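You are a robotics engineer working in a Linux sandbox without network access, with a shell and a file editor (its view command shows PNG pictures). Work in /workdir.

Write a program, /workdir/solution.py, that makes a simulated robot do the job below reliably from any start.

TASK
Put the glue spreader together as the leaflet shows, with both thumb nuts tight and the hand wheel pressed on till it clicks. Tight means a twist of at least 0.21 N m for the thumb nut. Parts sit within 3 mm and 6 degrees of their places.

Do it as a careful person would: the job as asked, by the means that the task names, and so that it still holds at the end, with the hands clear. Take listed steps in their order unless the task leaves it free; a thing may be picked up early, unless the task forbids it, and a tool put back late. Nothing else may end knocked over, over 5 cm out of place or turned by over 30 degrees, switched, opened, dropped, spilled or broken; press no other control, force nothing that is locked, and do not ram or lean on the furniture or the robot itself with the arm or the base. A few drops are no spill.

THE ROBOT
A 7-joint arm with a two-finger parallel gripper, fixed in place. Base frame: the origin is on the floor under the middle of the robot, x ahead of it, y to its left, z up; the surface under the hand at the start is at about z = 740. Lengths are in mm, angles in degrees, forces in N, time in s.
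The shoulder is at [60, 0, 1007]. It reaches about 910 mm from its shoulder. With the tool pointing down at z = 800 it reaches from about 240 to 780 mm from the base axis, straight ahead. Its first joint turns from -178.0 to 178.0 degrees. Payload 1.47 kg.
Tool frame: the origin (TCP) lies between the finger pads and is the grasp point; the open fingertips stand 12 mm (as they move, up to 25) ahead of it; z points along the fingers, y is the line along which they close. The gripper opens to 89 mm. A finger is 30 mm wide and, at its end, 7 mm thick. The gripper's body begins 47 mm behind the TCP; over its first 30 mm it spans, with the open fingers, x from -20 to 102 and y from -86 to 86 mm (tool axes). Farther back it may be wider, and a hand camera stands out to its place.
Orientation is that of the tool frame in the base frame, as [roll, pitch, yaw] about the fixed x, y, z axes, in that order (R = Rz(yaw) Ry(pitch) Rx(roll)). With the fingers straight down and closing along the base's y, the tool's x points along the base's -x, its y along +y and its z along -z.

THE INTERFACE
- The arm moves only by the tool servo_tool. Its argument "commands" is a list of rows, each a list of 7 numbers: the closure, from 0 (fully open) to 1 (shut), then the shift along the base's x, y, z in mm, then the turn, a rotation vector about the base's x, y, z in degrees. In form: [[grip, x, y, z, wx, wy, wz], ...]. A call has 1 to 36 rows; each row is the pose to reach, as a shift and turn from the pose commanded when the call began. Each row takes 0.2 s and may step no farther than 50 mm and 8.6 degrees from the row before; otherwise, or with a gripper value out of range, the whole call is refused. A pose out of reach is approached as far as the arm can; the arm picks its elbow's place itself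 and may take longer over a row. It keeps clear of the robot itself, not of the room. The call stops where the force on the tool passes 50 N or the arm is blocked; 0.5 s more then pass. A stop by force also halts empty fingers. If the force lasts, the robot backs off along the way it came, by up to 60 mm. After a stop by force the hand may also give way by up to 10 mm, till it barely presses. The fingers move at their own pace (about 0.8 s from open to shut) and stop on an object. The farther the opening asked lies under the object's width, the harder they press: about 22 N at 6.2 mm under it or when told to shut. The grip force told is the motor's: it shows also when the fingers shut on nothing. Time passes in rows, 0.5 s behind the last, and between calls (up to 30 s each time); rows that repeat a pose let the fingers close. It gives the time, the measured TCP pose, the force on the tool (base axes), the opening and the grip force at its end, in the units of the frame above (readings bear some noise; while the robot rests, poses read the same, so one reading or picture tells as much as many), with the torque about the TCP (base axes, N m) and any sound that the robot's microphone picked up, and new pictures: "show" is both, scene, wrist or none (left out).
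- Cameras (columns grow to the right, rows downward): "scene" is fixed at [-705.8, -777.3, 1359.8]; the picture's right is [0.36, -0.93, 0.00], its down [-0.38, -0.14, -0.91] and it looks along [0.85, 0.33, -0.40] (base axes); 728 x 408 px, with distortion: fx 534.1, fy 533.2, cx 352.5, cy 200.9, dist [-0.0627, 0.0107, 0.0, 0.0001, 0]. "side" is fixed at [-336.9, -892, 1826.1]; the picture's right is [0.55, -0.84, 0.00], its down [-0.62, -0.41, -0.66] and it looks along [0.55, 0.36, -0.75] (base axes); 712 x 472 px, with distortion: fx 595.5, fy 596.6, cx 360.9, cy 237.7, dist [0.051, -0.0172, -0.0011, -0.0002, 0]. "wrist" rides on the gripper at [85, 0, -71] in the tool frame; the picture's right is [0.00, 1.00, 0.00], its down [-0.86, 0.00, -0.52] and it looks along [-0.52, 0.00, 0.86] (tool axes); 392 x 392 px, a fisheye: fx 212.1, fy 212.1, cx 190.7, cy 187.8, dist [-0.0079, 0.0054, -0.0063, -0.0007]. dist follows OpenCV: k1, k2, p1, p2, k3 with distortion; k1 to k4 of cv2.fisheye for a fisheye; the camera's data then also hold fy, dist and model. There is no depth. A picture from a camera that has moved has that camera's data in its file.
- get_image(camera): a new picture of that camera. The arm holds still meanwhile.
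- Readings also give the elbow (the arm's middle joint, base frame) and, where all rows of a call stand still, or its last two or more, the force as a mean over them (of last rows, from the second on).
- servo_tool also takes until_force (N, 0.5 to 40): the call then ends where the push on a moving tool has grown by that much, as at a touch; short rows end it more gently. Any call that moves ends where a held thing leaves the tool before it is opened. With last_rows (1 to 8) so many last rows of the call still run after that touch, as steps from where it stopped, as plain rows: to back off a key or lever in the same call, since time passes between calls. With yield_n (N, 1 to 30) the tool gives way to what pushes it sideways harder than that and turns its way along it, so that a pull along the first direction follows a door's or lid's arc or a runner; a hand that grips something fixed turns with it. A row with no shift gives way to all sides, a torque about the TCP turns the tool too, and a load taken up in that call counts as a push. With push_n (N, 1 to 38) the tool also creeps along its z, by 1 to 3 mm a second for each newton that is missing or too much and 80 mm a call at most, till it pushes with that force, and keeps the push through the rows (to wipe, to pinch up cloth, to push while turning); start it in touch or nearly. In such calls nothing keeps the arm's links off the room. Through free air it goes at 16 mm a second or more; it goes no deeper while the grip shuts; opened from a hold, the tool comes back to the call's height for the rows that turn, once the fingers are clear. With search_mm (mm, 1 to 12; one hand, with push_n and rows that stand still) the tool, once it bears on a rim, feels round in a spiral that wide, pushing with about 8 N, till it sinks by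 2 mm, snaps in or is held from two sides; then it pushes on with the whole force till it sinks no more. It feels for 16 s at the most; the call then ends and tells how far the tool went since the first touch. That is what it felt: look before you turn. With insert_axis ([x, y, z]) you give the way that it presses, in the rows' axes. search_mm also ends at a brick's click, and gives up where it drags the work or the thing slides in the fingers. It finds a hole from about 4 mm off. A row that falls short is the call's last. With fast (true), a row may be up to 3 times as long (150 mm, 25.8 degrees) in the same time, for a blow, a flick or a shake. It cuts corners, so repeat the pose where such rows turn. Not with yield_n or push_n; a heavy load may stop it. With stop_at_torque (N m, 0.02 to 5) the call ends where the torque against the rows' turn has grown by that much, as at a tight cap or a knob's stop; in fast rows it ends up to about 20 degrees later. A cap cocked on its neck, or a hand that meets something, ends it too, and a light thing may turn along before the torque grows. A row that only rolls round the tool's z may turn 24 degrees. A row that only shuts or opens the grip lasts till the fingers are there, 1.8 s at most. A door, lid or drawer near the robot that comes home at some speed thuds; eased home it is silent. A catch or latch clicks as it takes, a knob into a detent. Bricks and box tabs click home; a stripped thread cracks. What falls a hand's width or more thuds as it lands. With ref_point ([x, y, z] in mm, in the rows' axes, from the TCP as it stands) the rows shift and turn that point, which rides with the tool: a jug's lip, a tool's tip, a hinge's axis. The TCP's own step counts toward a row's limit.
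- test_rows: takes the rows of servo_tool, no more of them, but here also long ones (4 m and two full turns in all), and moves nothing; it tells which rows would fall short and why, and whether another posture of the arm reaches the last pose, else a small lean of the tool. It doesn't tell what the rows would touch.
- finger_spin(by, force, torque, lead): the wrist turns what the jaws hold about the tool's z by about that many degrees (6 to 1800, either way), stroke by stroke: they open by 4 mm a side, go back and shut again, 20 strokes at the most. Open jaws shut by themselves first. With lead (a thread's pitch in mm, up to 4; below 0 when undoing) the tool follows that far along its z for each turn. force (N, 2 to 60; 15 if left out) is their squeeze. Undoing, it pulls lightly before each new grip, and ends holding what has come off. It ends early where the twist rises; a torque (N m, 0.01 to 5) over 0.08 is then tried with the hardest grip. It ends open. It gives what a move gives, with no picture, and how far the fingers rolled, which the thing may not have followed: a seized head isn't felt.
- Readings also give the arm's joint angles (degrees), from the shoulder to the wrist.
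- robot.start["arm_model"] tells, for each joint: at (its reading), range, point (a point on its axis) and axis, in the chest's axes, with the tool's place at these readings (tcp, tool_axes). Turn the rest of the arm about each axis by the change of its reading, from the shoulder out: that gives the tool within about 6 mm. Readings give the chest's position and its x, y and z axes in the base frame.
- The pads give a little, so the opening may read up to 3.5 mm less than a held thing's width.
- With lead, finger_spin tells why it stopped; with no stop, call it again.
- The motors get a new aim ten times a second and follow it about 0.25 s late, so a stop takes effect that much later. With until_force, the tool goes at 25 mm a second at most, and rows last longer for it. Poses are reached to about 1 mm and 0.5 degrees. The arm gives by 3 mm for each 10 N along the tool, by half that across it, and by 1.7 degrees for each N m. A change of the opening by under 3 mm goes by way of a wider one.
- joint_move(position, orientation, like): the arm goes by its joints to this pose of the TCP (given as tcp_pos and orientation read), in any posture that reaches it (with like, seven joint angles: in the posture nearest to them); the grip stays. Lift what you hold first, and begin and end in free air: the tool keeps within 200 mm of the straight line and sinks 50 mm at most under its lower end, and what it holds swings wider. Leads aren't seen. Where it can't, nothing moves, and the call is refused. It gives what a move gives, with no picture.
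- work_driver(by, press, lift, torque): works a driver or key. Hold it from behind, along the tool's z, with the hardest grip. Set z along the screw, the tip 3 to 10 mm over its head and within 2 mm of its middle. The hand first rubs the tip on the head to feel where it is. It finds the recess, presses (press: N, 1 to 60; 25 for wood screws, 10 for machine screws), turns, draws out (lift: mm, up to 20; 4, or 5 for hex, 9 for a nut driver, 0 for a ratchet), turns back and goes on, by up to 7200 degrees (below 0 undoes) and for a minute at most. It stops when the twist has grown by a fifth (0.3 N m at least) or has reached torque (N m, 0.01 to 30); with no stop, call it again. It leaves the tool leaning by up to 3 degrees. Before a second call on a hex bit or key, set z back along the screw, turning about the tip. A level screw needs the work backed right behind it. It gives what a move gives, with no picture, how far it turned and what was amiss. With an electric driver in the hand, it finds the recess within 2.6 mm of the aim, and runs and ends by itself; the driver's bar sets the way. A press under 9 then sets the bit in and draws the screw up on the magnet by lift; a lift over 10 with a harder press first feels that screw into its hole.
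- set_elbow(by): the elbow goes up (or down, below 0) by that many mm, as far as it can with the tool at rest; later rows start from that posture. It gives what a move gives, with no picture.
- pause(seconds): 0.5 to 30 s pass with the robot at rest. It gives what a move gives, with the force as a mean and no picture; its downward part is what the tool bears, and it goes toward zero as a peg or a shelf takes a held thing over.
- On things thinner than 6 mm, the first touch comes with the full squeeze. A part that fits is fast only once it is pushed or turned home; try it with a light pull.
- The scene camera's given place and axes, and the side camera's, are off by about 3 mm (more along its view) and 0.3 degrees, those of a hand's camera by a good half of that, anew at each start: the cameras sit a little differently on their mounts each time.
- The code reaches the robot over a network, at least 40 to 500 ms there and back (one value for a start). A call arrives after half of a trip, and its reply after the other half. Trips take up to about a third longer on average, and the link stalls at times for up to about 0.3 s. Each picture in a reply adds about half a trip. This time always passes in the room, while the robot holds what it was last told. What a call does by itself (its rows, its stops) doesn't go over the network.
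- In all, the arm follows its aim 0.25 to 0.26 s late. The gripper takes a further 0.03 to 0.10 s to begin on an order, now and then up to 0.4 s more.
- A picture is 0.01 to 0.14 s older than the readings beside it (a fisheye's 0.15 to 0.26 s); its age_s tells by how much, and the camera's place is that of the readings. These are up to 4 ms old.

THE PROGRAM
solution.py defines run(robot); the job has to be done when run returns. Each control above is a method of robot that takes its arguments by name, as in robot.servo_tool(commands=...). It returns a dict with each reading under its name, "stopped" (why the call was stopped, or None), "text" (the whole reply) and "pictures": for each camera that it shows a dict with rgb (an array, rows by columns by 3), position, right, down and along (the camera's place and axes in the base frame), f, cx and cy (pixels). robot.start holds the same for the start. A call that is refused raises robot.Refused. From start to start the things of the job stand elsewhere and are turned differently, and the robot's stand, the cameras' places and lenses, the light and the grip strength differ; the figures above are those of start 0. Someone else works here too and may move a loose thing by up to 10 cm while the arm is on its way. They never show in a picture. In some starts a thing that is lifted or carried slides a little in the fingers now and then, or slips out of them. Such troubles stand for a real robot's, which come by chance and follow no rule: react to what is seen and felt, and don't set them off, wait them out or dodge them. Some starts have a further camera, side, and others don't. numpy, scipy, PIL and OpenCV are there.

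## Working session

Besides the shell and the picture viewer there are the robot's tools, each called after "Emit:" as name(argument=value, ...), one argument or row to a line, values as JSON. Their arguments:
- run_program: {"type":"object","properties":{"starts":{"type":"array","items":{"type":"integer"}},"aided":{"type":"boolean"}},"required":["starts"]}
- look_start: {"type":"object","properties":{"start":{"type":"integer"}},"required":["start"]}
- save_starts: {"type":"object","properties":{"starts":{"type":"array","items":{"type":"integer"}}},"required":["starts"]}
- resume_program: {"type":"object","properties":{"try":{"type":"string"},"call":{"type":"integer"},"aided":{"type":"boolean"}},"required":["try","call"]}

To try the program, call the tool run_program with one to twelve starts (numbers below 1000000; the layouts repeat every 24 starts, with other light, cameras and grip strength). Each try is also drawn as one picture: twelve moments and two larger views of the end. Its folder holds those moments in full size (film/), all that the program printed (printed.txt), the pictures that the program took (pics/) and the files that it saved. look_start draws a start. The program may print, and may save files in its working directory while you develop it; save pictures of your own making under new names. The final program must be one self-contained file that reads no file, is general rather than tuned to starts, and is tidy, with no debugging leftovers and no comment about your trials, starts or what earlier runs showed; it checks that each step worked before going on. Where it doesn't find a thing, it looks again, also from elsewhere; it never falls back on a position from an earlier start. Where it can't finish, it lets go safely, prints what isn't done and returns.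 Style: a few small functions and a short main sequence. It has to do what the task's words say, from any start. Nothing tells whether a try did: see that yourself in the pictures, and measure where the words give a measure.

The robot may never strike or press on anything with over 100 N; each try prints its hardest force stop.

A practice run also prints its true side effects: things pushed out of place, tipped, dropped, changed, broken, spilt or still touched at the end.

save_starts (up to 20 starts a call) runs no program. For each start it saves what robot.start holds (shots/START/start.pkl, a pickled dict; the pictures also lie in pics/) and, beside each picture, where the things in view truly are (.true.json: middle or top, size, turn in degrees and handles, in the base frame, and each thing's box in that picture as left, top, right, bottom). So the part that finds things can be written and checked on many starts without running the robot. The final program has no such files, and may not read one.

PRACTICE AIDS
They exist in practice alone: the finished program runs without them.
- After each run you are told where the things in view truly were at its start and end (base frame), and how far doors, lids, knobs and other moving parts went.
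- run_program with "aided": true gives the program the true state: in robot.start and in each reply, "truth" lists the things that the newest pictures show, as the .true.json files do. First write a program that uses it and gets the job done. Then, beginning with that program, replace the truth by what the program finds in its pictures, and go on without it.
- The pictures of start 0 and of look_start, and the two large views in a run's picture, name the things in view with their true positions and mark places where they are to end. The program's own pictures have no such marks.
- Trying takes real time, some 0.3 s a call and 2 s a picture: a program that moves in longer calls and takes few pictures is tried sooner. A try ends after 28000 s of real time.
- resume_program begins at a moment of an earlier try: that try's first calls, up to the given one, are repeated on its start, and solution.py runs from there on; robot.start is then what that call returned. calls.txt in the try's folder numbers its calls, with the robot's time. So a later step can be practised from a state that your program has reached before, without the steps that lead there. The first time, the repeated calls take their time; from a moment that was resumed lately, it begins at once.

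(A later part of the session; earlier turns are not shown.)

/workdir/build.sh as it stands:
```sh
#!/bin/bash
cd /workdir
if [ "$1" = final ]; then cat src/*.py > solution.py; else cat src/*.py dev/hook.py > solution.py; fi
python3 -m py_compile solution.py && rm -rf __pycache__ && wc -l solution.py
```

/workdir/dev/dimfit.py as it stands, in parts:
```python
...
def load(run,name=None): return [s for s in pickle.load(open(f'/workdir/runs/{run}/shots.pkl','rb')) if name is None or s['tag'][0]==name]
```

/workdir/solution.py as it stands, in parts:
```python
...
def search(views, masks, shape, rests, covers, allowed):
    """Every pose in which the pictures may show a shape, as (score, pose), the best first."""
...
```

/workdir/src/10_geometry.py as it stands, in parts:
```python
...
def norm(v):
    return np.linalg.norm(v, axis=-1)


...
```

```bash
cd /workdir && cp -r src old/src_v6 && ./build.sh final && awk 'length>120{print FILENAME": "FNR": "length}' solution.py; python3 - <<'EOF'
import ast,re,collections,glob,pickle,numpy as np
src=open('/workdir/solution.py').read(); t=ast.parse(src)
loads=collections.Counter(n.id for n in ast.walk(t) if isinstance(n,ast.Name) and isinstance(n.ctx,ast.Load))
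attrs=collections.Counter(n.attr for n in ast.walk(t) if isinstance(n,ast.Attribute) and isinstance(n.ctx,ast.Load))
defs={n.name for n in ast.walk(t) if isinstance(n,(ast.FunctionDef,ast.ClassDef))}|{n.id for n in ast.walk(t) if isinstance(n,ast.Name) and isinstance(n.ctx,ast.Store)}|{n.attr for n in ast.walk(t) if isinstance(n,ast.Attribute) and isinstance(n.ctx,ast.Store)}
print('unused:',[d for d in defs if not loads[d] and not attrs[d]])
for f in ast.walk(t):
    if isinstance(f,ast.FunctionDef):
        used={n.id for n in ast.walk(f) if isinstance(n,ast.Name) and isinstance(n.ctx,ast.Load)}
        un=[a.arg for a in f.args.args if a.arg not in used]+[n.id for n in ast.walk(f) if isinstance(n,ast.Name) and isinstance(n.ctx,ast.Store) and n.id not in used and n.id!='_']
        if un: print(f.name,un)
print('longest',sorted(((f.end_lineno-f.lineno+1,f.name) for f in ast.walk(t) if isinstance(f,ast.FunctionDef)))[-4:])
print([ (i+1,l.strip()[:80]) for i,l in enumerate(src.split('\n')) if re.search(r'truth|\bopen\(|pickle|dbg|imwrite|trial|layout|print\(',l)])
c=set()
for d in glob.glob('/workdir/runs/03[47]*')+glob.glob('/workdir/runs/042*'):
    try: r=pickle.load(open(d+'/tape.pkl','rb'))[0][2]; c.add(tuple(np.round(r['chest position'])))
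    except Exception as e: print(d,e)
print(c)
EOF
diff <(head -n $(wc -l < solution.py) runs/042_start186/solution.py) solution.py && echo same-as-tested
```

```text
1524 solution.py
unused: ['__init__', 'run', '_']
longest [(19, 'survey'), (21, 'feel_in'), (21, 'search'), (23, '__init__')]
[(1521, 'print(f"Setback: {trouble}.")'), (1524, 'print(f"Not done: {left}." if left else "The glue spreader is put together.")')]
{(np.float64(0.0), np.float64(-0.0), np.float64(1007.0))}
same-as-tested
```

Emit:
run_program(
  starts=[1200,2402,3603,4812,6013,7214,8415,9617,10818,12019,13221,14423],
)

```text
start 1200: the program ran to its end; ended at 913 s after 280 calls; force stops 0; side effects: none; picture: runs/043_start1200/film.png
truly, at the start (base frame, mm): spreader frame middle [432.0, -389.0, 819.0], turned -135.0 degrees; glue pan middle [537.0, -576.0, 756.0], turned 172.0 degrees; brass bearing middle [710.0, -234.0, 749.0], turned -27.0 degrees; tall bearing middle [645.0, -53.0, 765.0], turned -22.0 degrees; brass bearing middle [463.0, -65.0, 749.0], turned 110.0 degrees; tall bearing middle [388.0, -239.0, 765.0], turned 58.0 degrees; grooved roller middle [148.0, -550.0, 779.0], turned 148.0 degrees; rubber roller middle [223.0, -583.0, 779.0], turned 148.0 degrees; top bridge middle [576.0, -286.0, 755.0], turned 143.0 degrees; thumb nut middle [612.0, -185.0, 748.0], turned 114.0 degrees; thumb nut middle [776.0, -55.0, 748.0], turned -146.0 degrees; hand wheel middle [294.0, -627.0, 787.0], turned 75.0 degrees; draining rack middle [226.0, -585.0, 771.0], turned -122.0 degrees
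truly, at the end (base frame, mm): spreader frame middle [432.0, -389.0, 819.0], turned -135.0 degrees; glue pan middle [446.0, -403.0, 769.0], turned 45.0 degrees; brass bearing middle [509.0, -339.0, 789.0], turned -135.0 degrees; tall bearing middle [510.0, -339.0, 823.0], turned -135.0 degrees; brass bearing middle [382.0, -466.0, 789.0], turned 45.0 degrees; tall bearing middle [382.0, -466.0, 823.0], turned 45.0 degrees; grooved roller middle [438.0, -410.0, 798.0], turned 135.0 degrees; rubber roller middle [446.0, -402.0, 848.0], turned 135.0 degrees; top bridge middle [445.0, -403.0, 870.0], turned 45.0 degrees; thumb nut middle [399.0, -484.0, 894.0], turned 83.0 degrees; thumb nut middle [492.0, -322.0, 894.0], turned 132.0 degrees; hand wheel middle [355.0, -493.0, 798.0], turned -45.0 degrees; draining rack middle [226.0, -585.0, 771.0], turned -122.0 degrees
The glue spreader is put together.

start 2402: the program ran to its end; ended at 1535 s after 453 calls; force stops 0; side effects: none; picture: runs/043_start2402/film.png
truly, at the start (base frame, mm): spreader frame middle [564.0, -241.0, 819.0], turned 179.0 degrees; glue pan middle [516.0, -66.0, 756.0], turned -93.0 degrees; brass bearing middle [387.0, 275.0, 749.0], turned 3.0 degrees; tall bearing middle [735.0, -20.0, 765.0], turned 109.0 degrees; brass bearing middle [348.0, -16.0, 749.0], turned -180.0 degrees; tall bearing middle [358.0, -253.0, 765.0], turned 16.0 degrees; grooved roller middle [438.0, -508.0, 779.0], turned 147.0 degrees; rubber roller middle [512.0, -542.0, 779.0], turned 147.0 degrees; top bridge middle [632.0, 93.0, 755.0], turned -81.0 degrees; thumb nut middle [405.0, -155.0, 748.0], turned -175.0 degrees; thumb nut middle [300.0, 33.0, 748.0], turned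 -143.0 degrees; hand wheel middle [583.0, -587.0, 787.0], turned 75.0 degrees; draining rack middle [515.0, -544.0, 771.0], turned -123.0 degrees
truly, at the end (base frame, mm): spreader frame middle [564.0, -241.0, 819.0], turned 179.0 degrees; glue pan middle [564.0, -260.0, 769.0], turned -1.0 degrees; brass bearing middle [654.0, -261.0, 789.0], turned 179.0 degrees; tall bearing middle [654.0, -261.0, 823.0], turned -1.0 degrees; brass bearing middle [474.0, -259.0, 789.0], turned 0.0 degrees; tall bearing middle [475.0, -259.0, 823.0], turned -1.0 degrees; grooved roller middle [553.0, -260.0, 798.0], turned 89.0 degrees; rubber roller middle [565.0, -260.0, 848.0], turned -91.0 degrees; top bridge middle [565.0, -261.0, 870.0], turned 179.0 degrees; thumb nut middle [654.0, -236.0, 894.0], turned 153.0 degrees; thumb nut middle [474.0, -284.0, 894.0], turned 175.0 degrees; hand wheel middle [436.0, -259.0, 798.0], turned 89.0 degrees; draining rack middle [516.0, -544.0, 771.0], turned -123.0 degrees
Setback: the pan slipped out of the fingers.
Setback: the bridge slipped out of the fingers.
Setback: the fingers did not get hold of the thumb nut.
The glue spreader is put together.

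start 3603: the program ran to its end; ended at 1431 s after 484 calls; force stops 0; side effects: none; picture: runs/043_start3603/film.png
truly, at the start (base frame, mm): spreader frame middle [669.0, 71.0, 819.0], turned -76.0 degrees; glue pan middle [445.0, 257.0, 756.0], turned -6.0 degrees; brass bearing middle [469.0, 61.0, 749.0], turned -73.0 degrees; tall bearing middle [464.0, 376.0, 765.0], turned 51.0 degrees; brass bearing middle [493.0, 153.0, 749.0], turned 57.0 degrees; tall bearing middle [523.0, 428.0, 765.0], turned 176.0 degrees; grooved roller middle [602.0, -211.0, 779.0], turned 176.0 degrees; rubber roller middle [683.0, -204.0, 779.0], turned 176.0 degrees; top bridge middle [764.0, 422.0, 755.0], turned -120.0 degrees; thumb nut middle [602.0, 352.0, 748.0], turned 154.0 degrees; thumb nut middle [386.0, 345.0, 748.0], turned 133.0 degrees; hand wheel middle [767.0, -208.0, 787.0], turned 104.0 degrees
truly, at the end (base frame, mm): spreader frame middle [669.0, 71.0, 819.0], turned -76.0 degrees; glue pan middle [688.0, 76.0, 769.0], turned 104.0 degrees; brass bearing middle [710.0, -12.0, 789.0], turned -76.0 degrees; tall bearing middle [709.0, -11.0, 823.0], turned 104.0 degrees; brass bearing middle [666.0, 164.0, 789.0], turned 104.0 degrees; tall bearing middle [666.0, 164.0, 823.0], turned 104.0 degrees; grooved roller middle [690.0, 65.0, 798.0], turned -166.0 degrees; rubber roller middle [688.0, 76.0, 848.0], turned -166.0 degrees; top bridge middle [687.0, 76.0, 870.0], turned 104.0 degrees; thumb nut middle [642.0, 157.0, 894.0], turned 113.0 degrees; thumb nut middle [734.0, -6.0, 894.0], turned 78.0 degrees; hand wheel middle [719.0, -48.0, 798.0], turned -166.0 degrees; draining rack middle [687.0, -204.0, 771.0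], turned -94.0 degrees
Setback: the pan does not go in.
The glue spreader is put together.

start 4812: the program ran to its end; ended at 1250 s after 417 calls; force stops 0; side effects: none; picture: runs/043_start4812/film.png
truly, at the start (base frame, mm): spreader frame middle [572.0, 258.0, 819.0], turned 92.0 degrees; glue pan middle [392.0, 166.0, 756.0], turned 25.0 degrees; brass bearing middle [541.0, 705.0, 749.0], turned -63.0 degrees; tall bearing middle [654.0, 111.0, 765.0], turned 93.0 degrees; brass bearing middle [449.0, 552.0, 749.0], turned -133.0 degrees; tall bearing middle [583.0, 468.0, 765.0], turned 159.0 degrees; grooved roller middle [407.0, -111.0, 779.0], turned -166.0 degrees; rubber roller middle [481.0, -80.0, 779.0], turned -166.0 degrees; top bridge middle [658.0, 526.0, 755.0], turned -91.0 degrees; thumb nut middle [313.0, 317.0, 748.0], turned 178.0 degrees; thumb nut middle [367.0, 272.0, 748.0], turned -122.0 degrees; hand wheel middle [563.0, -58.0, 787.0], turned 122.0 degrees
truly, at the end (base frame, mm): spreader frame middle [572.0, 258.0, 819.0], turned 92.0 degrees; glue pan middle [553.0, 258.0, 769.0], turned -88.0 degrees; brass bearing middle [556.0, 167.0, 789.0], turned -88.0 degrees; tall bearing middle [551.0, 347.0, 823.0], turned -88.0 degrees; brass bearing middle [550.0, 347.0, 789.0], turned 92.0 degrees; tall bearing middle [556.0, 167.0, 823.0], turned 92.0 degrees; grooved roller middle [553.0, 268.0, 798.0], turned 2.0 degrees; rubber roller middle [553.0, 257.0, 848.0], turned 2.0 degrees; top bridge middle [554.0, 257.0, 870.0], turned -88.0 degrees; thumb nut middle [525.0, 346.0, 894.0], turned 134.0 degrees; thumb nut middle [581.0, 168.0, 894.0], turned 180.0 degrees; hand wheel middle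 [549.0, 385.0, 798.0], turned -178.0 degrees
Setback: the tall bearing slipped out of the fingers.
The glue spreader is put together.

start 6013: the program ran to its end; ended at 1354 s after 423 calls; force stops 0; side effects: none; picture: runs/043_start6013/film.png
truly, at the start (base frame, mm): spreader frame middle [647.0, 185.0, 819.0], turned 147.0 degrees; glue pan middle [568.0, 393.0, 756.0], turned -93.0 degrees; brass bearing middle [433.0, 419.0, 749.0], turned 171.0 degrees; tall bearing middle [385.0, 627.0, 765.0], turned -63.0 degrees; brass bearing middle [588.0, 645.0, 749.0], turned -54.0 degrees; tall bearing middle [259.0, 400.0, 765.0], turned -157.0 degrees; grooved roller middle [516.0, -121.0, 779.0], turned 170.0 degrees; rubber roller middle [597.0, -124.0, 779.0], turned 170.0 degrees; top bridge middle [727.0, 511.0, 755.0], turned 162.0 degrees; thumb nut middle [302.0, 239.0, 748.0], turned -153.0 degrees; thumb nut middle [497.0, 459.0, 748.0], turned 129.0 degrees; hand wheel middle [680.0, -139.0, 787.0], turned 97.0 degrees; draining rack middle [601.0, -125.0, 771.0], turned -100.0 degrees
truly, at the end (base frame, mm): spreader frame middle [647.0, 185.0, 819.0], turned 147.0 degrees; glue pan middle [636.0, 168.0, 769.0], turned 148.0 degrees; brass bearing middle [561.0, 217.0, 789.0], turned 147.0 degrees; tall bearing middle [714.0, 120.0, 823.0], turned -33.0 degrees; brass bearing middle [714.0, 120.0, 789.0], turned -33.0 degrees; tall bearing middle [562.0, 217.0, 823.0], turned 147.0 degrees; grooved roller middle [628.0, 174.0, 798.0], turned 57.0 degrees; rubber roller middle [639.0, 168.0, 848.0], turned -123.0 degrees; top bridge middle [638.0, 169.0, 870.0], turned 148.0 degrees; thumb nut middle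 [548.0, 196.0, 894.0], turned 151.0 degrees; thumb nut middle [726.0, 141.0, 894.0], turned 49.0 degrees; hand wheel middle [529.0, 237.0, 798.0], turned -123.0 degrees
Setback: the brass bearing slipped out of the fingers.
Setback: the thumb nut slipped out of the fingers.
The glue spreader is put together.

start 7214: the program ran to its end; ended at 1023 s after 334 calls; force stops 0; side effects: none; picture: runs/043_start7214/film.png
truly, at the start (base frame, mm): spreader frame middle [529.0, 84.0, 819.0], turned 99.0 degrees; glue pan middle [721.0, -9.0, 756.0], turned -6.0 degrees; brass bearing middle [553.0, 267.0, 749.0], turned 141.0 degrees; tall bearing middle [335.0, 228.0, 765.0], turned -95.0 degrees; brass bearing middle [393.0, 80.0, 749.0], turned 26.0 degrees; tall bearing middle [800.0, 215.0, 765.0], turned -166.0 degrees; grooved roller middle [514.0, -288.0, 779.0], turned -154.0 degrees; rubber roller middle [580.0, -242.0, 779.0], turned -154.0 degrees; top bridge middle [618.0, 430.0, 755.0], turned -8.0 degrees; thumb nut middle [464.0, 512.0, 748.0], turned 31.0 degrees; thumb nut middle [699.0, 271.0, 748.0], turned 36.0 degrees; hand wheel middle [656.0, -205.0, 787.0], turned 133.0 degrees; draining rack middle [584.0, -240.0, 771.0], turned -64.0 degrees
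truly, at the end (base frame, mm): spreader frame middle [529.0, 84.0, 819.0], turned 99.0 degrees; glue pan middle [509.0, 80.0, 769.0], turned -81.0 degrees; brass bearing middle [525.0, -9.0, 789.0], turned 99.0 degrees; tall bearing middle [495.0, 169.0, 823.0], turned -81.0 degrees; brass bearing middle [495.0, 169.0, 789.0], turned 99.0 degrees; tall bearing middle [524.0, -9.0, 823.0], turned -81.0 degrees; grooved roller middle [508.0, 91.0, 798.0], turned 9.0 degrees; rubber roller middle [509.0, 81.0, 848.0], turned 9.0 degrees; top bridge middle [510.0, 82.0, 870.0], turned 99.0 degrees; thumb nut middle [470.0, 165.0, 894.0], turned -44.0 degrees; thumb nut middle [549.0, -4.0, 894.0], turned 5.0 degrees; hand wheel middle [489.0, 207.0, 798.0], turned -171.0 degrees
The glue spreader is put together.

start 8415: the program ran to its end; ended at 1043 s after 288 calls; force stops 0; side effects: none; picture: runs/043_start8415/film.png
truly, at the start (base frame, mm): spreader frame middle [622.0, -9.0, 819.0], turned -98.0 degrees; glue pan middle [481.0, 169.0, 756.0], turned -177.0 degrees; brass bearing middle [496.0, 464.0, 749.0], turned 17.0 degrees; tall bearing middle [301.0, 288.0, 765.0], turned 63.0 degrees; brass bearing middle [433.0, 495.0, 749.0], turned 103.0 degrees; tall bearing middle [446.0, 254.0, 765.0], turned -97.0 degrees; grooved roller middle [537.0, -358.0, 779.0], turned -154.0 degrees; rubber roller middle [604.0, -312.0, 779.0], turned -154.0 degrees; top bridge middle [725.0, 252.0, 755.0], turned -107.0 degrees; thumb nut middle [570.0, 424.0, 748.0], turned 158.0 degrees; thumb nut middle [586.0, 319.0, 748.0], turned 90.0 degrees; hand wheel middle [679.0, -275.0, 787.0], turned 133.0 degrees; draining rack middle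 [608.0, -310.0, 771.0], turned -64.0 degrees; leaflet middle [939.0, -16.0, 873.0], turned -85.0 degrees
truly, at the end (base frame, mm): spreader frame middle [622.0, -9.0, 819.0], turned -98.0 degrees; glue pan middle [641.0, -12.0, 769.0], turned -98.0 degrees; brass bearing middle [653.0, 78.0, 789.0], turned -98.0 degrees; tall bearing middle [629.0, -101.0, 823.0], turned 82.0 degrees; brass bearing middle [629.0, -101.0, 789.0], turned 82.0 degrees; tall bearing middle [653.0, 78.0, 823.0], turned -98.0 degrees; grooved roller middle [639.0, -22.0, 798.0], turned 172.0 degrees; rubber roller middle [641.0, -12.0, 848.0], turned -8.0 degrees; top bridge middle [641.0, -11.0, 870.0], turned -98.0 degrees; thumb nut middle [628.0, 81.0, 894.0], turned 90.0 degrees; thumb nut middle [654.0, -104.0, 894.0], turned 19.0 degrees; hand wheel middle [624.0, -138.0, 798.0], turned 172.0 degrees; draining rack middle [608.0, -310.0, 771.0], turned -64.0 degrees
The glue spreader is put together.

start 9617: the program ran to its end; ended at 1016 s after 298 calls; force stops 0; side effects: none; picture: runs/043_start9617/film.png
truly, at the start (base frame, mm): spreader frame middle [547.0, 120.0, 819.0], turned 87.0 degrees; glue pan middle [666.0, 536.0, 756.0], turned -6.0 degrees; brass bearing middle [361.0, 256.0, 749.0], turned -90.0 degrees; tall bearing middle [505.0, 542.0, 765.0], turned -155.0 degrees; brass bearing middle [555.0, 454.0, 749.0], turned -122.0 degrees; tall bearing middle [368.0, 75.0, 765.0], turned 20.0 degrees; grooved roller middle [509.0, -172.0, 779.0], turned 149.0 degrees; rubber roller middle [583.0, -202.0, 779.0], turned 149.0 degrees; top bridge middle [722.0, 272.0, 755.0], turned -106.0 degrees; thumb nut middle [423.0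, 407.0, 748.0], turned -24.0 degrees; thumb nut middle [574.0, 285.0, 748.0], turned 66.0 degrees; hand wheel middle [656.0, -245.0, 787.0], turned 77.0 degrees; draining rack middle [587.0, -204.0, 771.0], turned -121.0 degrees
truly, at the end (base frame, mm): spreader frame middle [547.0, 120.0, 819.0], turned 87.0 degrees; glue pan middle [527.0, 120.0, 769.0], turned -93.0 degrees; brass bearing middle [533.0, 211.0, 789.0], turned -92.0 degrees; tall bearing middle [523.0, 30.0, 823.0], turned 87.0 degrees; brass bearing middle [522.0, 30.0, 789.0], turned -93.0 degrees; tall bearing middle [533.0, 211.0, 823.0], turned 87.0 degrees; grooved roller middle [528.0, 131.0, 798.0], turned -3.0 degrees; rubber roller middle [528.0, 121.0, 848.0], turned 177.0 degrees; top bridge middle [528.0, 122.0, 870.0], turned -93.0 degrees; thumb nut middle [508.0, 212.0, 894.0], turned -50.0 degrees; thumb nut middle [548.0, 29.0, 894.0], turned 25.0 degrees; hand wheel middle [535.0, 248.0, 798.0], turned 177.0 degrees
The glue spreader is put together.

start 10818: the program ran to its end; ended at 1085 s after 291 calls; force stops 0; side effects: none; picture: runs/043_start10818/film.png
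truly, at the start (base frame, mm): spreader frame middle [450.0, 25.0, 819.0], turned 96.0 degrees; glue pan middle [646.0, -3.0, 756.0], turned 124.0 degrees; brass bearing middle [740.0, -5.0, 749.0], turned 176.0 degrees; tall bearing middle [793.0, 25.0, 765.0], turned 33.0 degrees; brass bearing middle [656.0, 140.0, 749.0], turned -86.0 degrees; tall bearing middle [538.0, 177.0, 765.0], turned -156.0 degrees; grooved roller middle [488.0, -313.0, 779.0], turned 179.0 degrees; rubber roller middle [568.0, -302.0, 779.0], turned 179.0 degrees; top bridge middle [687.0, 378.0, 755.0], turned 88.0 degrees; thumb nut middle [483.0, 266.0, 748.0], turned -150.0 degrees; thumb nut middle [508.0, 472.0, 748.0], turned -144.0 degrees; hand wheel middle [652.0, -304.0, 787.0], turned 106.0 degrees
truly, at the end (base frame, mm): spreader frame middle [450.0, 25.0, 819.0], turned 96.0 degrees; glue pan middle [431.0, 23.0, 769.0], turned 97.0 degrees; brass bearing middle [442.0, -67.0, 789.0], turned 97.0 degrees; tall bearing middle [442.0, -67.0, 823.0], turned 96.0 degrees; brass bearing middle [421.0, 112.0, 789.0], turned -83.0 degrees; tall bearing middle [421.0, 113.0, 823.0], turned -84.0 degrees; grooved roller middle [430.0, 34.0, 798.0], turned 7.0 degrees; rubber roller middle [432.0, 23.0, 848.0], turned -173.0 degrees; top bridge middle [432.0, 23.0, 870.0], turned -83.0 degrees; thumb nut middle [396.0, 110.0, 894.0], turned 178.0 degrees; thumb nut middle [466.0, -64.0, 894.0], turned 107.0 degrees; hand wheel middle [417.0, 150.0, 798.0], turned -173.0 degrees
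The glue spreader is put together.

start 12019: the program ran to its end; ended at 930 s after 278 calls; force stops 0; side effects: none; picture: runs/043_start12019/film.png
truly, at the start (base frame, mm): spreader frame middle [573.0, 30.0, 819.0], turned 175.0 degrees; glue pan middle [595.0, 282.0, 756.0], turned 169.0 degrees; brass bearing middle [367.0, 255.0, 749.0], turned -50.0 degrees; tall bearing middle [476.0, 336.0, 765.0], turned 147.0 degrees; brass bearing middle [755.0, 202.0, 749.0], turned -2.0 degrees; tall bearing middle [460.0, 268.0, 765.0], turned 26.0 degrees; grooved roller middle [531.0, -228.0, 779.0], turned -176.0 degrees; rubber roller middle [610.0, -210.0, 779.0], turned -176.0 degrees; top bridge middle [532.0, 484.0, 755.0], turned -4.0 degrees; thumb nut middle [735.0, 38.0, 748.0], turned -94.0 degrees; thumb nut middle [331.0, 399.0, 748.0], turned 31.0 degrees; hand wheel middle [694.0, -203.0, 787.0], turned 112.0 degrees; draining rack middle [614.0, -209.0, 771.0], turned -86.0 degrees
truly, at the end (base frame, mm): spreader frame middle [573.0, 30.0, 819.0], turned 175.0 degrees; glue pan middle [570.0, 11.0, 769.0], turned 175.0 degrees; brass bearing middle [481.0, 19.0, 789.0], turned -5.0 degrees; tall bearing middle [661.0, 3.0, 823.0], turned 175.0 degrees; brass bearing middle [661.0, 3.0, 789.0], turned -5.0 degrees; tall bearing middle [481.0, 19.0, 823.0], turned -5.0 degrees; grooved roller middle [560.0, 12.0, 798.0], turned 85.0 degrees; rubber roller middle [571.0, 11.0, 848.0], turned -95.0 degrees; top bridge middle [571.0, 11.0, 870.0], turned -5.0 degrees; thumb nut middle [663.0, 28.0, 894.0], turned 154.0 degrees; thumb nut middle [479.0, -5.0, 894.0], turned -37.0 degrees; hand wheel middle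 [444.0, 23.0, 798.0], turned -95.0 degrees; draining rack middle [614.0, -209.0, 771.0], turned -86.0 degrees
The glue spreader is put together.

start 13221: the program ran to its end; ended at 1319 s after 445 calls; force stops 0; side effects: none; picture: runs/043_start13221/film.png
truly, at the start (base frame, mm): spreader frame middle [590.0, -326.0, 819.0], turned 155.0 degrees; glue pan middle [574.0, -103.0, 756.0], turned -97.0 degrees; brass bearing middle [663.0, -66.0, 749.0], turned 35.0 degrees; tall bearing middle [742.0, -26.0, 765.0], turned 92.0 degrees; brass bearing middle [463.0, -136.0, 749.0], turned -87.0 degrees; tall bearing middle [692.0, -147.0, 765.0], turned -150.0 degrees; grooved roller middle [434.0, -604.0, 779.0], turned 157.0 degrees; rubber roller middle [512.0, -624.0, 779.0], turned 157.0 degrees; top bridge middle [521.0, 175.0, 755.0], turned -37.0 degrees; thumb nut middle [560.0, 13.0, 748.0], turned 15.0 degrees; thumb nut middle [332.0, -282.0, 748.0], turned 19.0 degrees; hand wheel middle [590.0, -656.0, 787.0], turned 85.0 degrees; draining rack middle [516.0, -625.0, 771.0], turned -113.0 degrees
truly, at the end (base frame, mm): spreader frame middle [553.0, -308.0, 819.0], turned 155.0 degrees; glue pan middle [545.0, -325.0, 769.0], turned -25.0 degrees; brass bearing middle [628.0, -363.0, 789.0], turned -25.0 degrees; tall bearing middle [627.0, -363.0, 823.0], turned -25.0 degrees; brass bearing middle [464.0, -287.0, 789.0], turned 155.0 degrees; tall bearing middle [464.0, -288.0, 823.0], turned 155.0 degrees; grooved roller middle [536.0, -321.0, 798.0], turned 65.0 degrees; rubber roller middle [545.0, -325.0, 848.0], turned -115.0 degrees; top bridge middle [546.0, -326.0, 870.0], turned -25.0 degrees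; thumb nut middle [638.0, -340.0, 894.0], turned -45.0 degrees; thumb nut middle [453.0, -310.0, 894.0], turned -13.0 degrees; hand wheel middle [430.0, -272.0, 798.0], turned 65.0 degrees
Setback: the fingers did not get hold of the brass bearing.
Setback: the tall bearing slipped out of the fingers.
The glue spreader is put together.

start 14423: the program ran to its end; ended at 1324 s after 462 calls; force stops 0; side effects: none; picture: runs/043_start14423/film.png
truly, at the start (base frame, mm): spreader frame middle [529.0, -313.0, 819.0], turned -133.0 degrees; glue pan middle [635.0, -496.0, 756.0], turned -35.0 degrees; brass bearing middle [726.0, -25.0, 749.0], turned 83.0 degrees; tall bearing middle [776.0, -55.0, 765.0], turned 84.0 degrees; brass bearing middle [634.0, -193.0, 749.0], turned -87.0 degrees; tall bearing middle [471.0, -148.0, 765.0], turned 120.0 degrees; grooved roller middle [153.0, -460.0, 779.0], turned 150.0 degrees; rubber roller middle [229.0, -489.0, 779.0], turned 150.0 degrees; top bridge middle [808.0, -270.0, 755.0], turned -147.0 degrees; thumb nut middle [600.0, -110.0, 748.0], turned 41.0 degrees; thumb nut middle [768.0, -143.0, 748.0], turned -118.0 degrees; hand wheel middle [302.0, -530.0, 787.0], turned 78.0 degrees
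truly, at the end (base frame, mm): spreader frame middle [529.0, -313.0, 819.0], turned -133.0 degrees; glue pan middle [543.0, -326.0, 769.0], turned 48.0 degrees; brass bearing middle [604.0, -259.0, 789.0], turned 47.0 degrees; tall bearing middle [604.0, -259.0, 823.0], turned 47.0 degrees; brass bearing middle [482.0, -392.0, 789.0], turned -133.0 degrees; tall bearing middle [482.0, -393.0, 823.0], turned 48.0 degrees; grooved roller middle [535.0, -334.0, 798.0], turned 137.0 degrees; rubber roller middle [543.0, -326.0, 848.0], turned -42.0 degrees; top bridge middle [542.0, -326.0, 870.0], turned -133.0 degrees; thumb nut middle [501.0, -409.0, 894.0], turned -20.0 degrees; thumb nut middle [586.0, -243.0, 894.0], turned -163.0 degrees; hand wheel middle [456.0, -420.0, 798.0], turned -43.0 degrees; draining rack middle [232.0, -491.0, 771.0], turned -120.0 degrees
Setback: the rubber roller does not go in.
The glue spreader is put together.
```

```bash
cd /workdir && cat > dev/end2.py <<'EOF'
"""rows: start | frame x y yaw | then x y z yaw for pan, brass, tall, brass, tall, grooved, rubber, bridge, nut, nut, wheel"""
import sys,numpy as np
N=['pan','brass','tall','brass','tall','grooved','rubber','bridge','nut','nut','wheel']
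SEAT={'pan':[(0,0,29)],'brass':[(90.3,0,49),(-90.3,0,49)],'tall':[(90.3,0,83),(-90.3,0,83)],'grooved':[(11,0,58)],'rubber':[(0,0,108)],'bridge':[(0,0,130.5)],'nut':[(90.3,25,154),(-90.3,-25,154)],'wheel':[(128,0,58)]}
for l in sys.stdin:
    v=list(map(float,l.split())); a=np.radians(v[3]); R=np.array([[np.cos(a),-np.sin(a),0],[np.sin(a),np.cos(a),0],[0,0,1]])
    o=np.array([v[1],v[2],819])-R@(0,-19,79); P=np.reshape(v[4:],(11,4))
    d=[min(np.linalg.norm(R.T@(p[:3]-o)-s) for s in SEAT[n]) for n,p in zip(N,P)]
    t=[abs((p[3]-v[3]+45)%90-45) for n,p in zip(N,P) if n!='nut']
    print(int(v[0]),'worst %.1f mm (%s), %.0f deg'%(max(d),N[int(np.argmax(d))],max(t)))
EOF
python3 dev/end2.py <<'EOF'
1200 432 -389 -135 446 -403 769 45 509 -339 789 -135 510 -339 823 -135 382 -466 789 45 382 -466 823 45 438 -410 798 135 446 -402 848 135 445 -403 870 45 399 -484 894 83 492 -322 894 132 355 -493 798 -45
2402 564 -241 179 564 -260 769 -1 654 -261 789 179 654 -261 823 -1 474 -259 789 0 475 -259 823 -1 553 -260 798 89 565 -260 848 -91 565 -261 870 179 654 -236 894 153 474 -284 894 175 436 -259 798 89
3603 669 71 -76 688 76 769 104 710 -12 789 -76 709 -11 823 104 666 164 789 104 666 164 823 104 690 65 798 -166 688 76 848 -166 687 76 870 104 642 157 894 113 734 -6 894 78 719 -48 798 -166
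4812 572 258 92 553 258 769 -88 556 167 789 -88 551 347 823 -88 550 347 789 92 556 167 823 92 553 268 798 2 553 257 848 2 554 257 870 -88 525 346 894 134 581 168 894 180 549 385 798 -178
6013 647 185 147 636 168 769 148 561 217 789 147 714 120 823 -33 714 120 789 -33 562 217 823 147 628 174 798 57 639 168 848 -123 638 169 870 148 548 196 894 151 726 141 894 49 529 237 798 -123
7214 529 84 99 509 80 769 -81 525 -9 789 99 495 169 823 -81 495 169 789 99 524 -9 823 -81 508 91 798 9 509 81 848 9 510 82 870 99 470 165 894 -44 549 -4 894 5 489 207 798 -171
8415 622 -9 -98 641 -12 769 -98 653 78 789 -98 629 -101 823 82 629 -101 789 82 653 78 823 -98 639 -22 798 172 641 -12 848 -8 641 -11 870 -98 628 81 894 90 654 -104 894 19 624 -138 798 172
9617 547 120 87 527 120 769 -93 533 211 789 -92 523 30 823 87 522 30 789 -93 533 211 823 87 528 131 798 -3 528 121 848 177 528 122 870 -93 508 212 894 -50 548 29 894 25 535 248 798 177
10818 450 25 96 431 23 769 97 442 -67 789 97 442 -67 823 96 421 112 789 -83 421 113 823 -84 430 34 798 7 432 23 848 -173 432 23 870 -83 396 110 894 178 466 -64 894 107 417 150 798 -173
12019 573 30 175 570 11 769 175 481 19 789 -5 661 3 823 175 661 3 789 -5 481 19 823 -5 560 12 798 85 571 11 848 -95 571 11 870 -5 663 28 894 154 479 -5 894 -37 444 23 798 -95
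13221 553 -308 155 545 -325 769 -25 628 -363 789 -25 627 -363 823 -25 464 -287 789 155 464 -288 823 155 536 -321 798 65 545 -325 848 -115 546 -326 870 -25 638 -340 894 -45 453 -310 894 -13 430 -272 798 65
14423 529 -313 -133 543 -326 769 48 604 -259 789 47 604 -259 823 47 482 -392 789 -133 482 -393 823 48 535 -334 798 137 543 -326 848 -42 542 -326 870 -133 501 -409 894 -20 586 -243 894 -163 456 -420 798 -43
EOF
```

```text
1200 worst 1.2 mm (nut), 0 deg
2402 worst 1.7 mm (bridge), 1 deg
3603 worst 1.1 mm (tall), 0 deg
4812 worst 1.3 mm (tall), 0 deg
6013 worst 2.6 mm (rubber), 1 deg
7214 worst 1.9 mm (nut), 0 deg
8415 worst 1.1 mm (nut), 0 deg
9617 worst 1.5 mm (brass), 1 deg
10818 worst 1.5 mm (brass), 1 deg
12019 worst 1.3 mm (pan), 0 deg
13221 worst 1.4 mm (bridge), 0 deg
14423 worst 1.4 mm (nut), 1 deg
```

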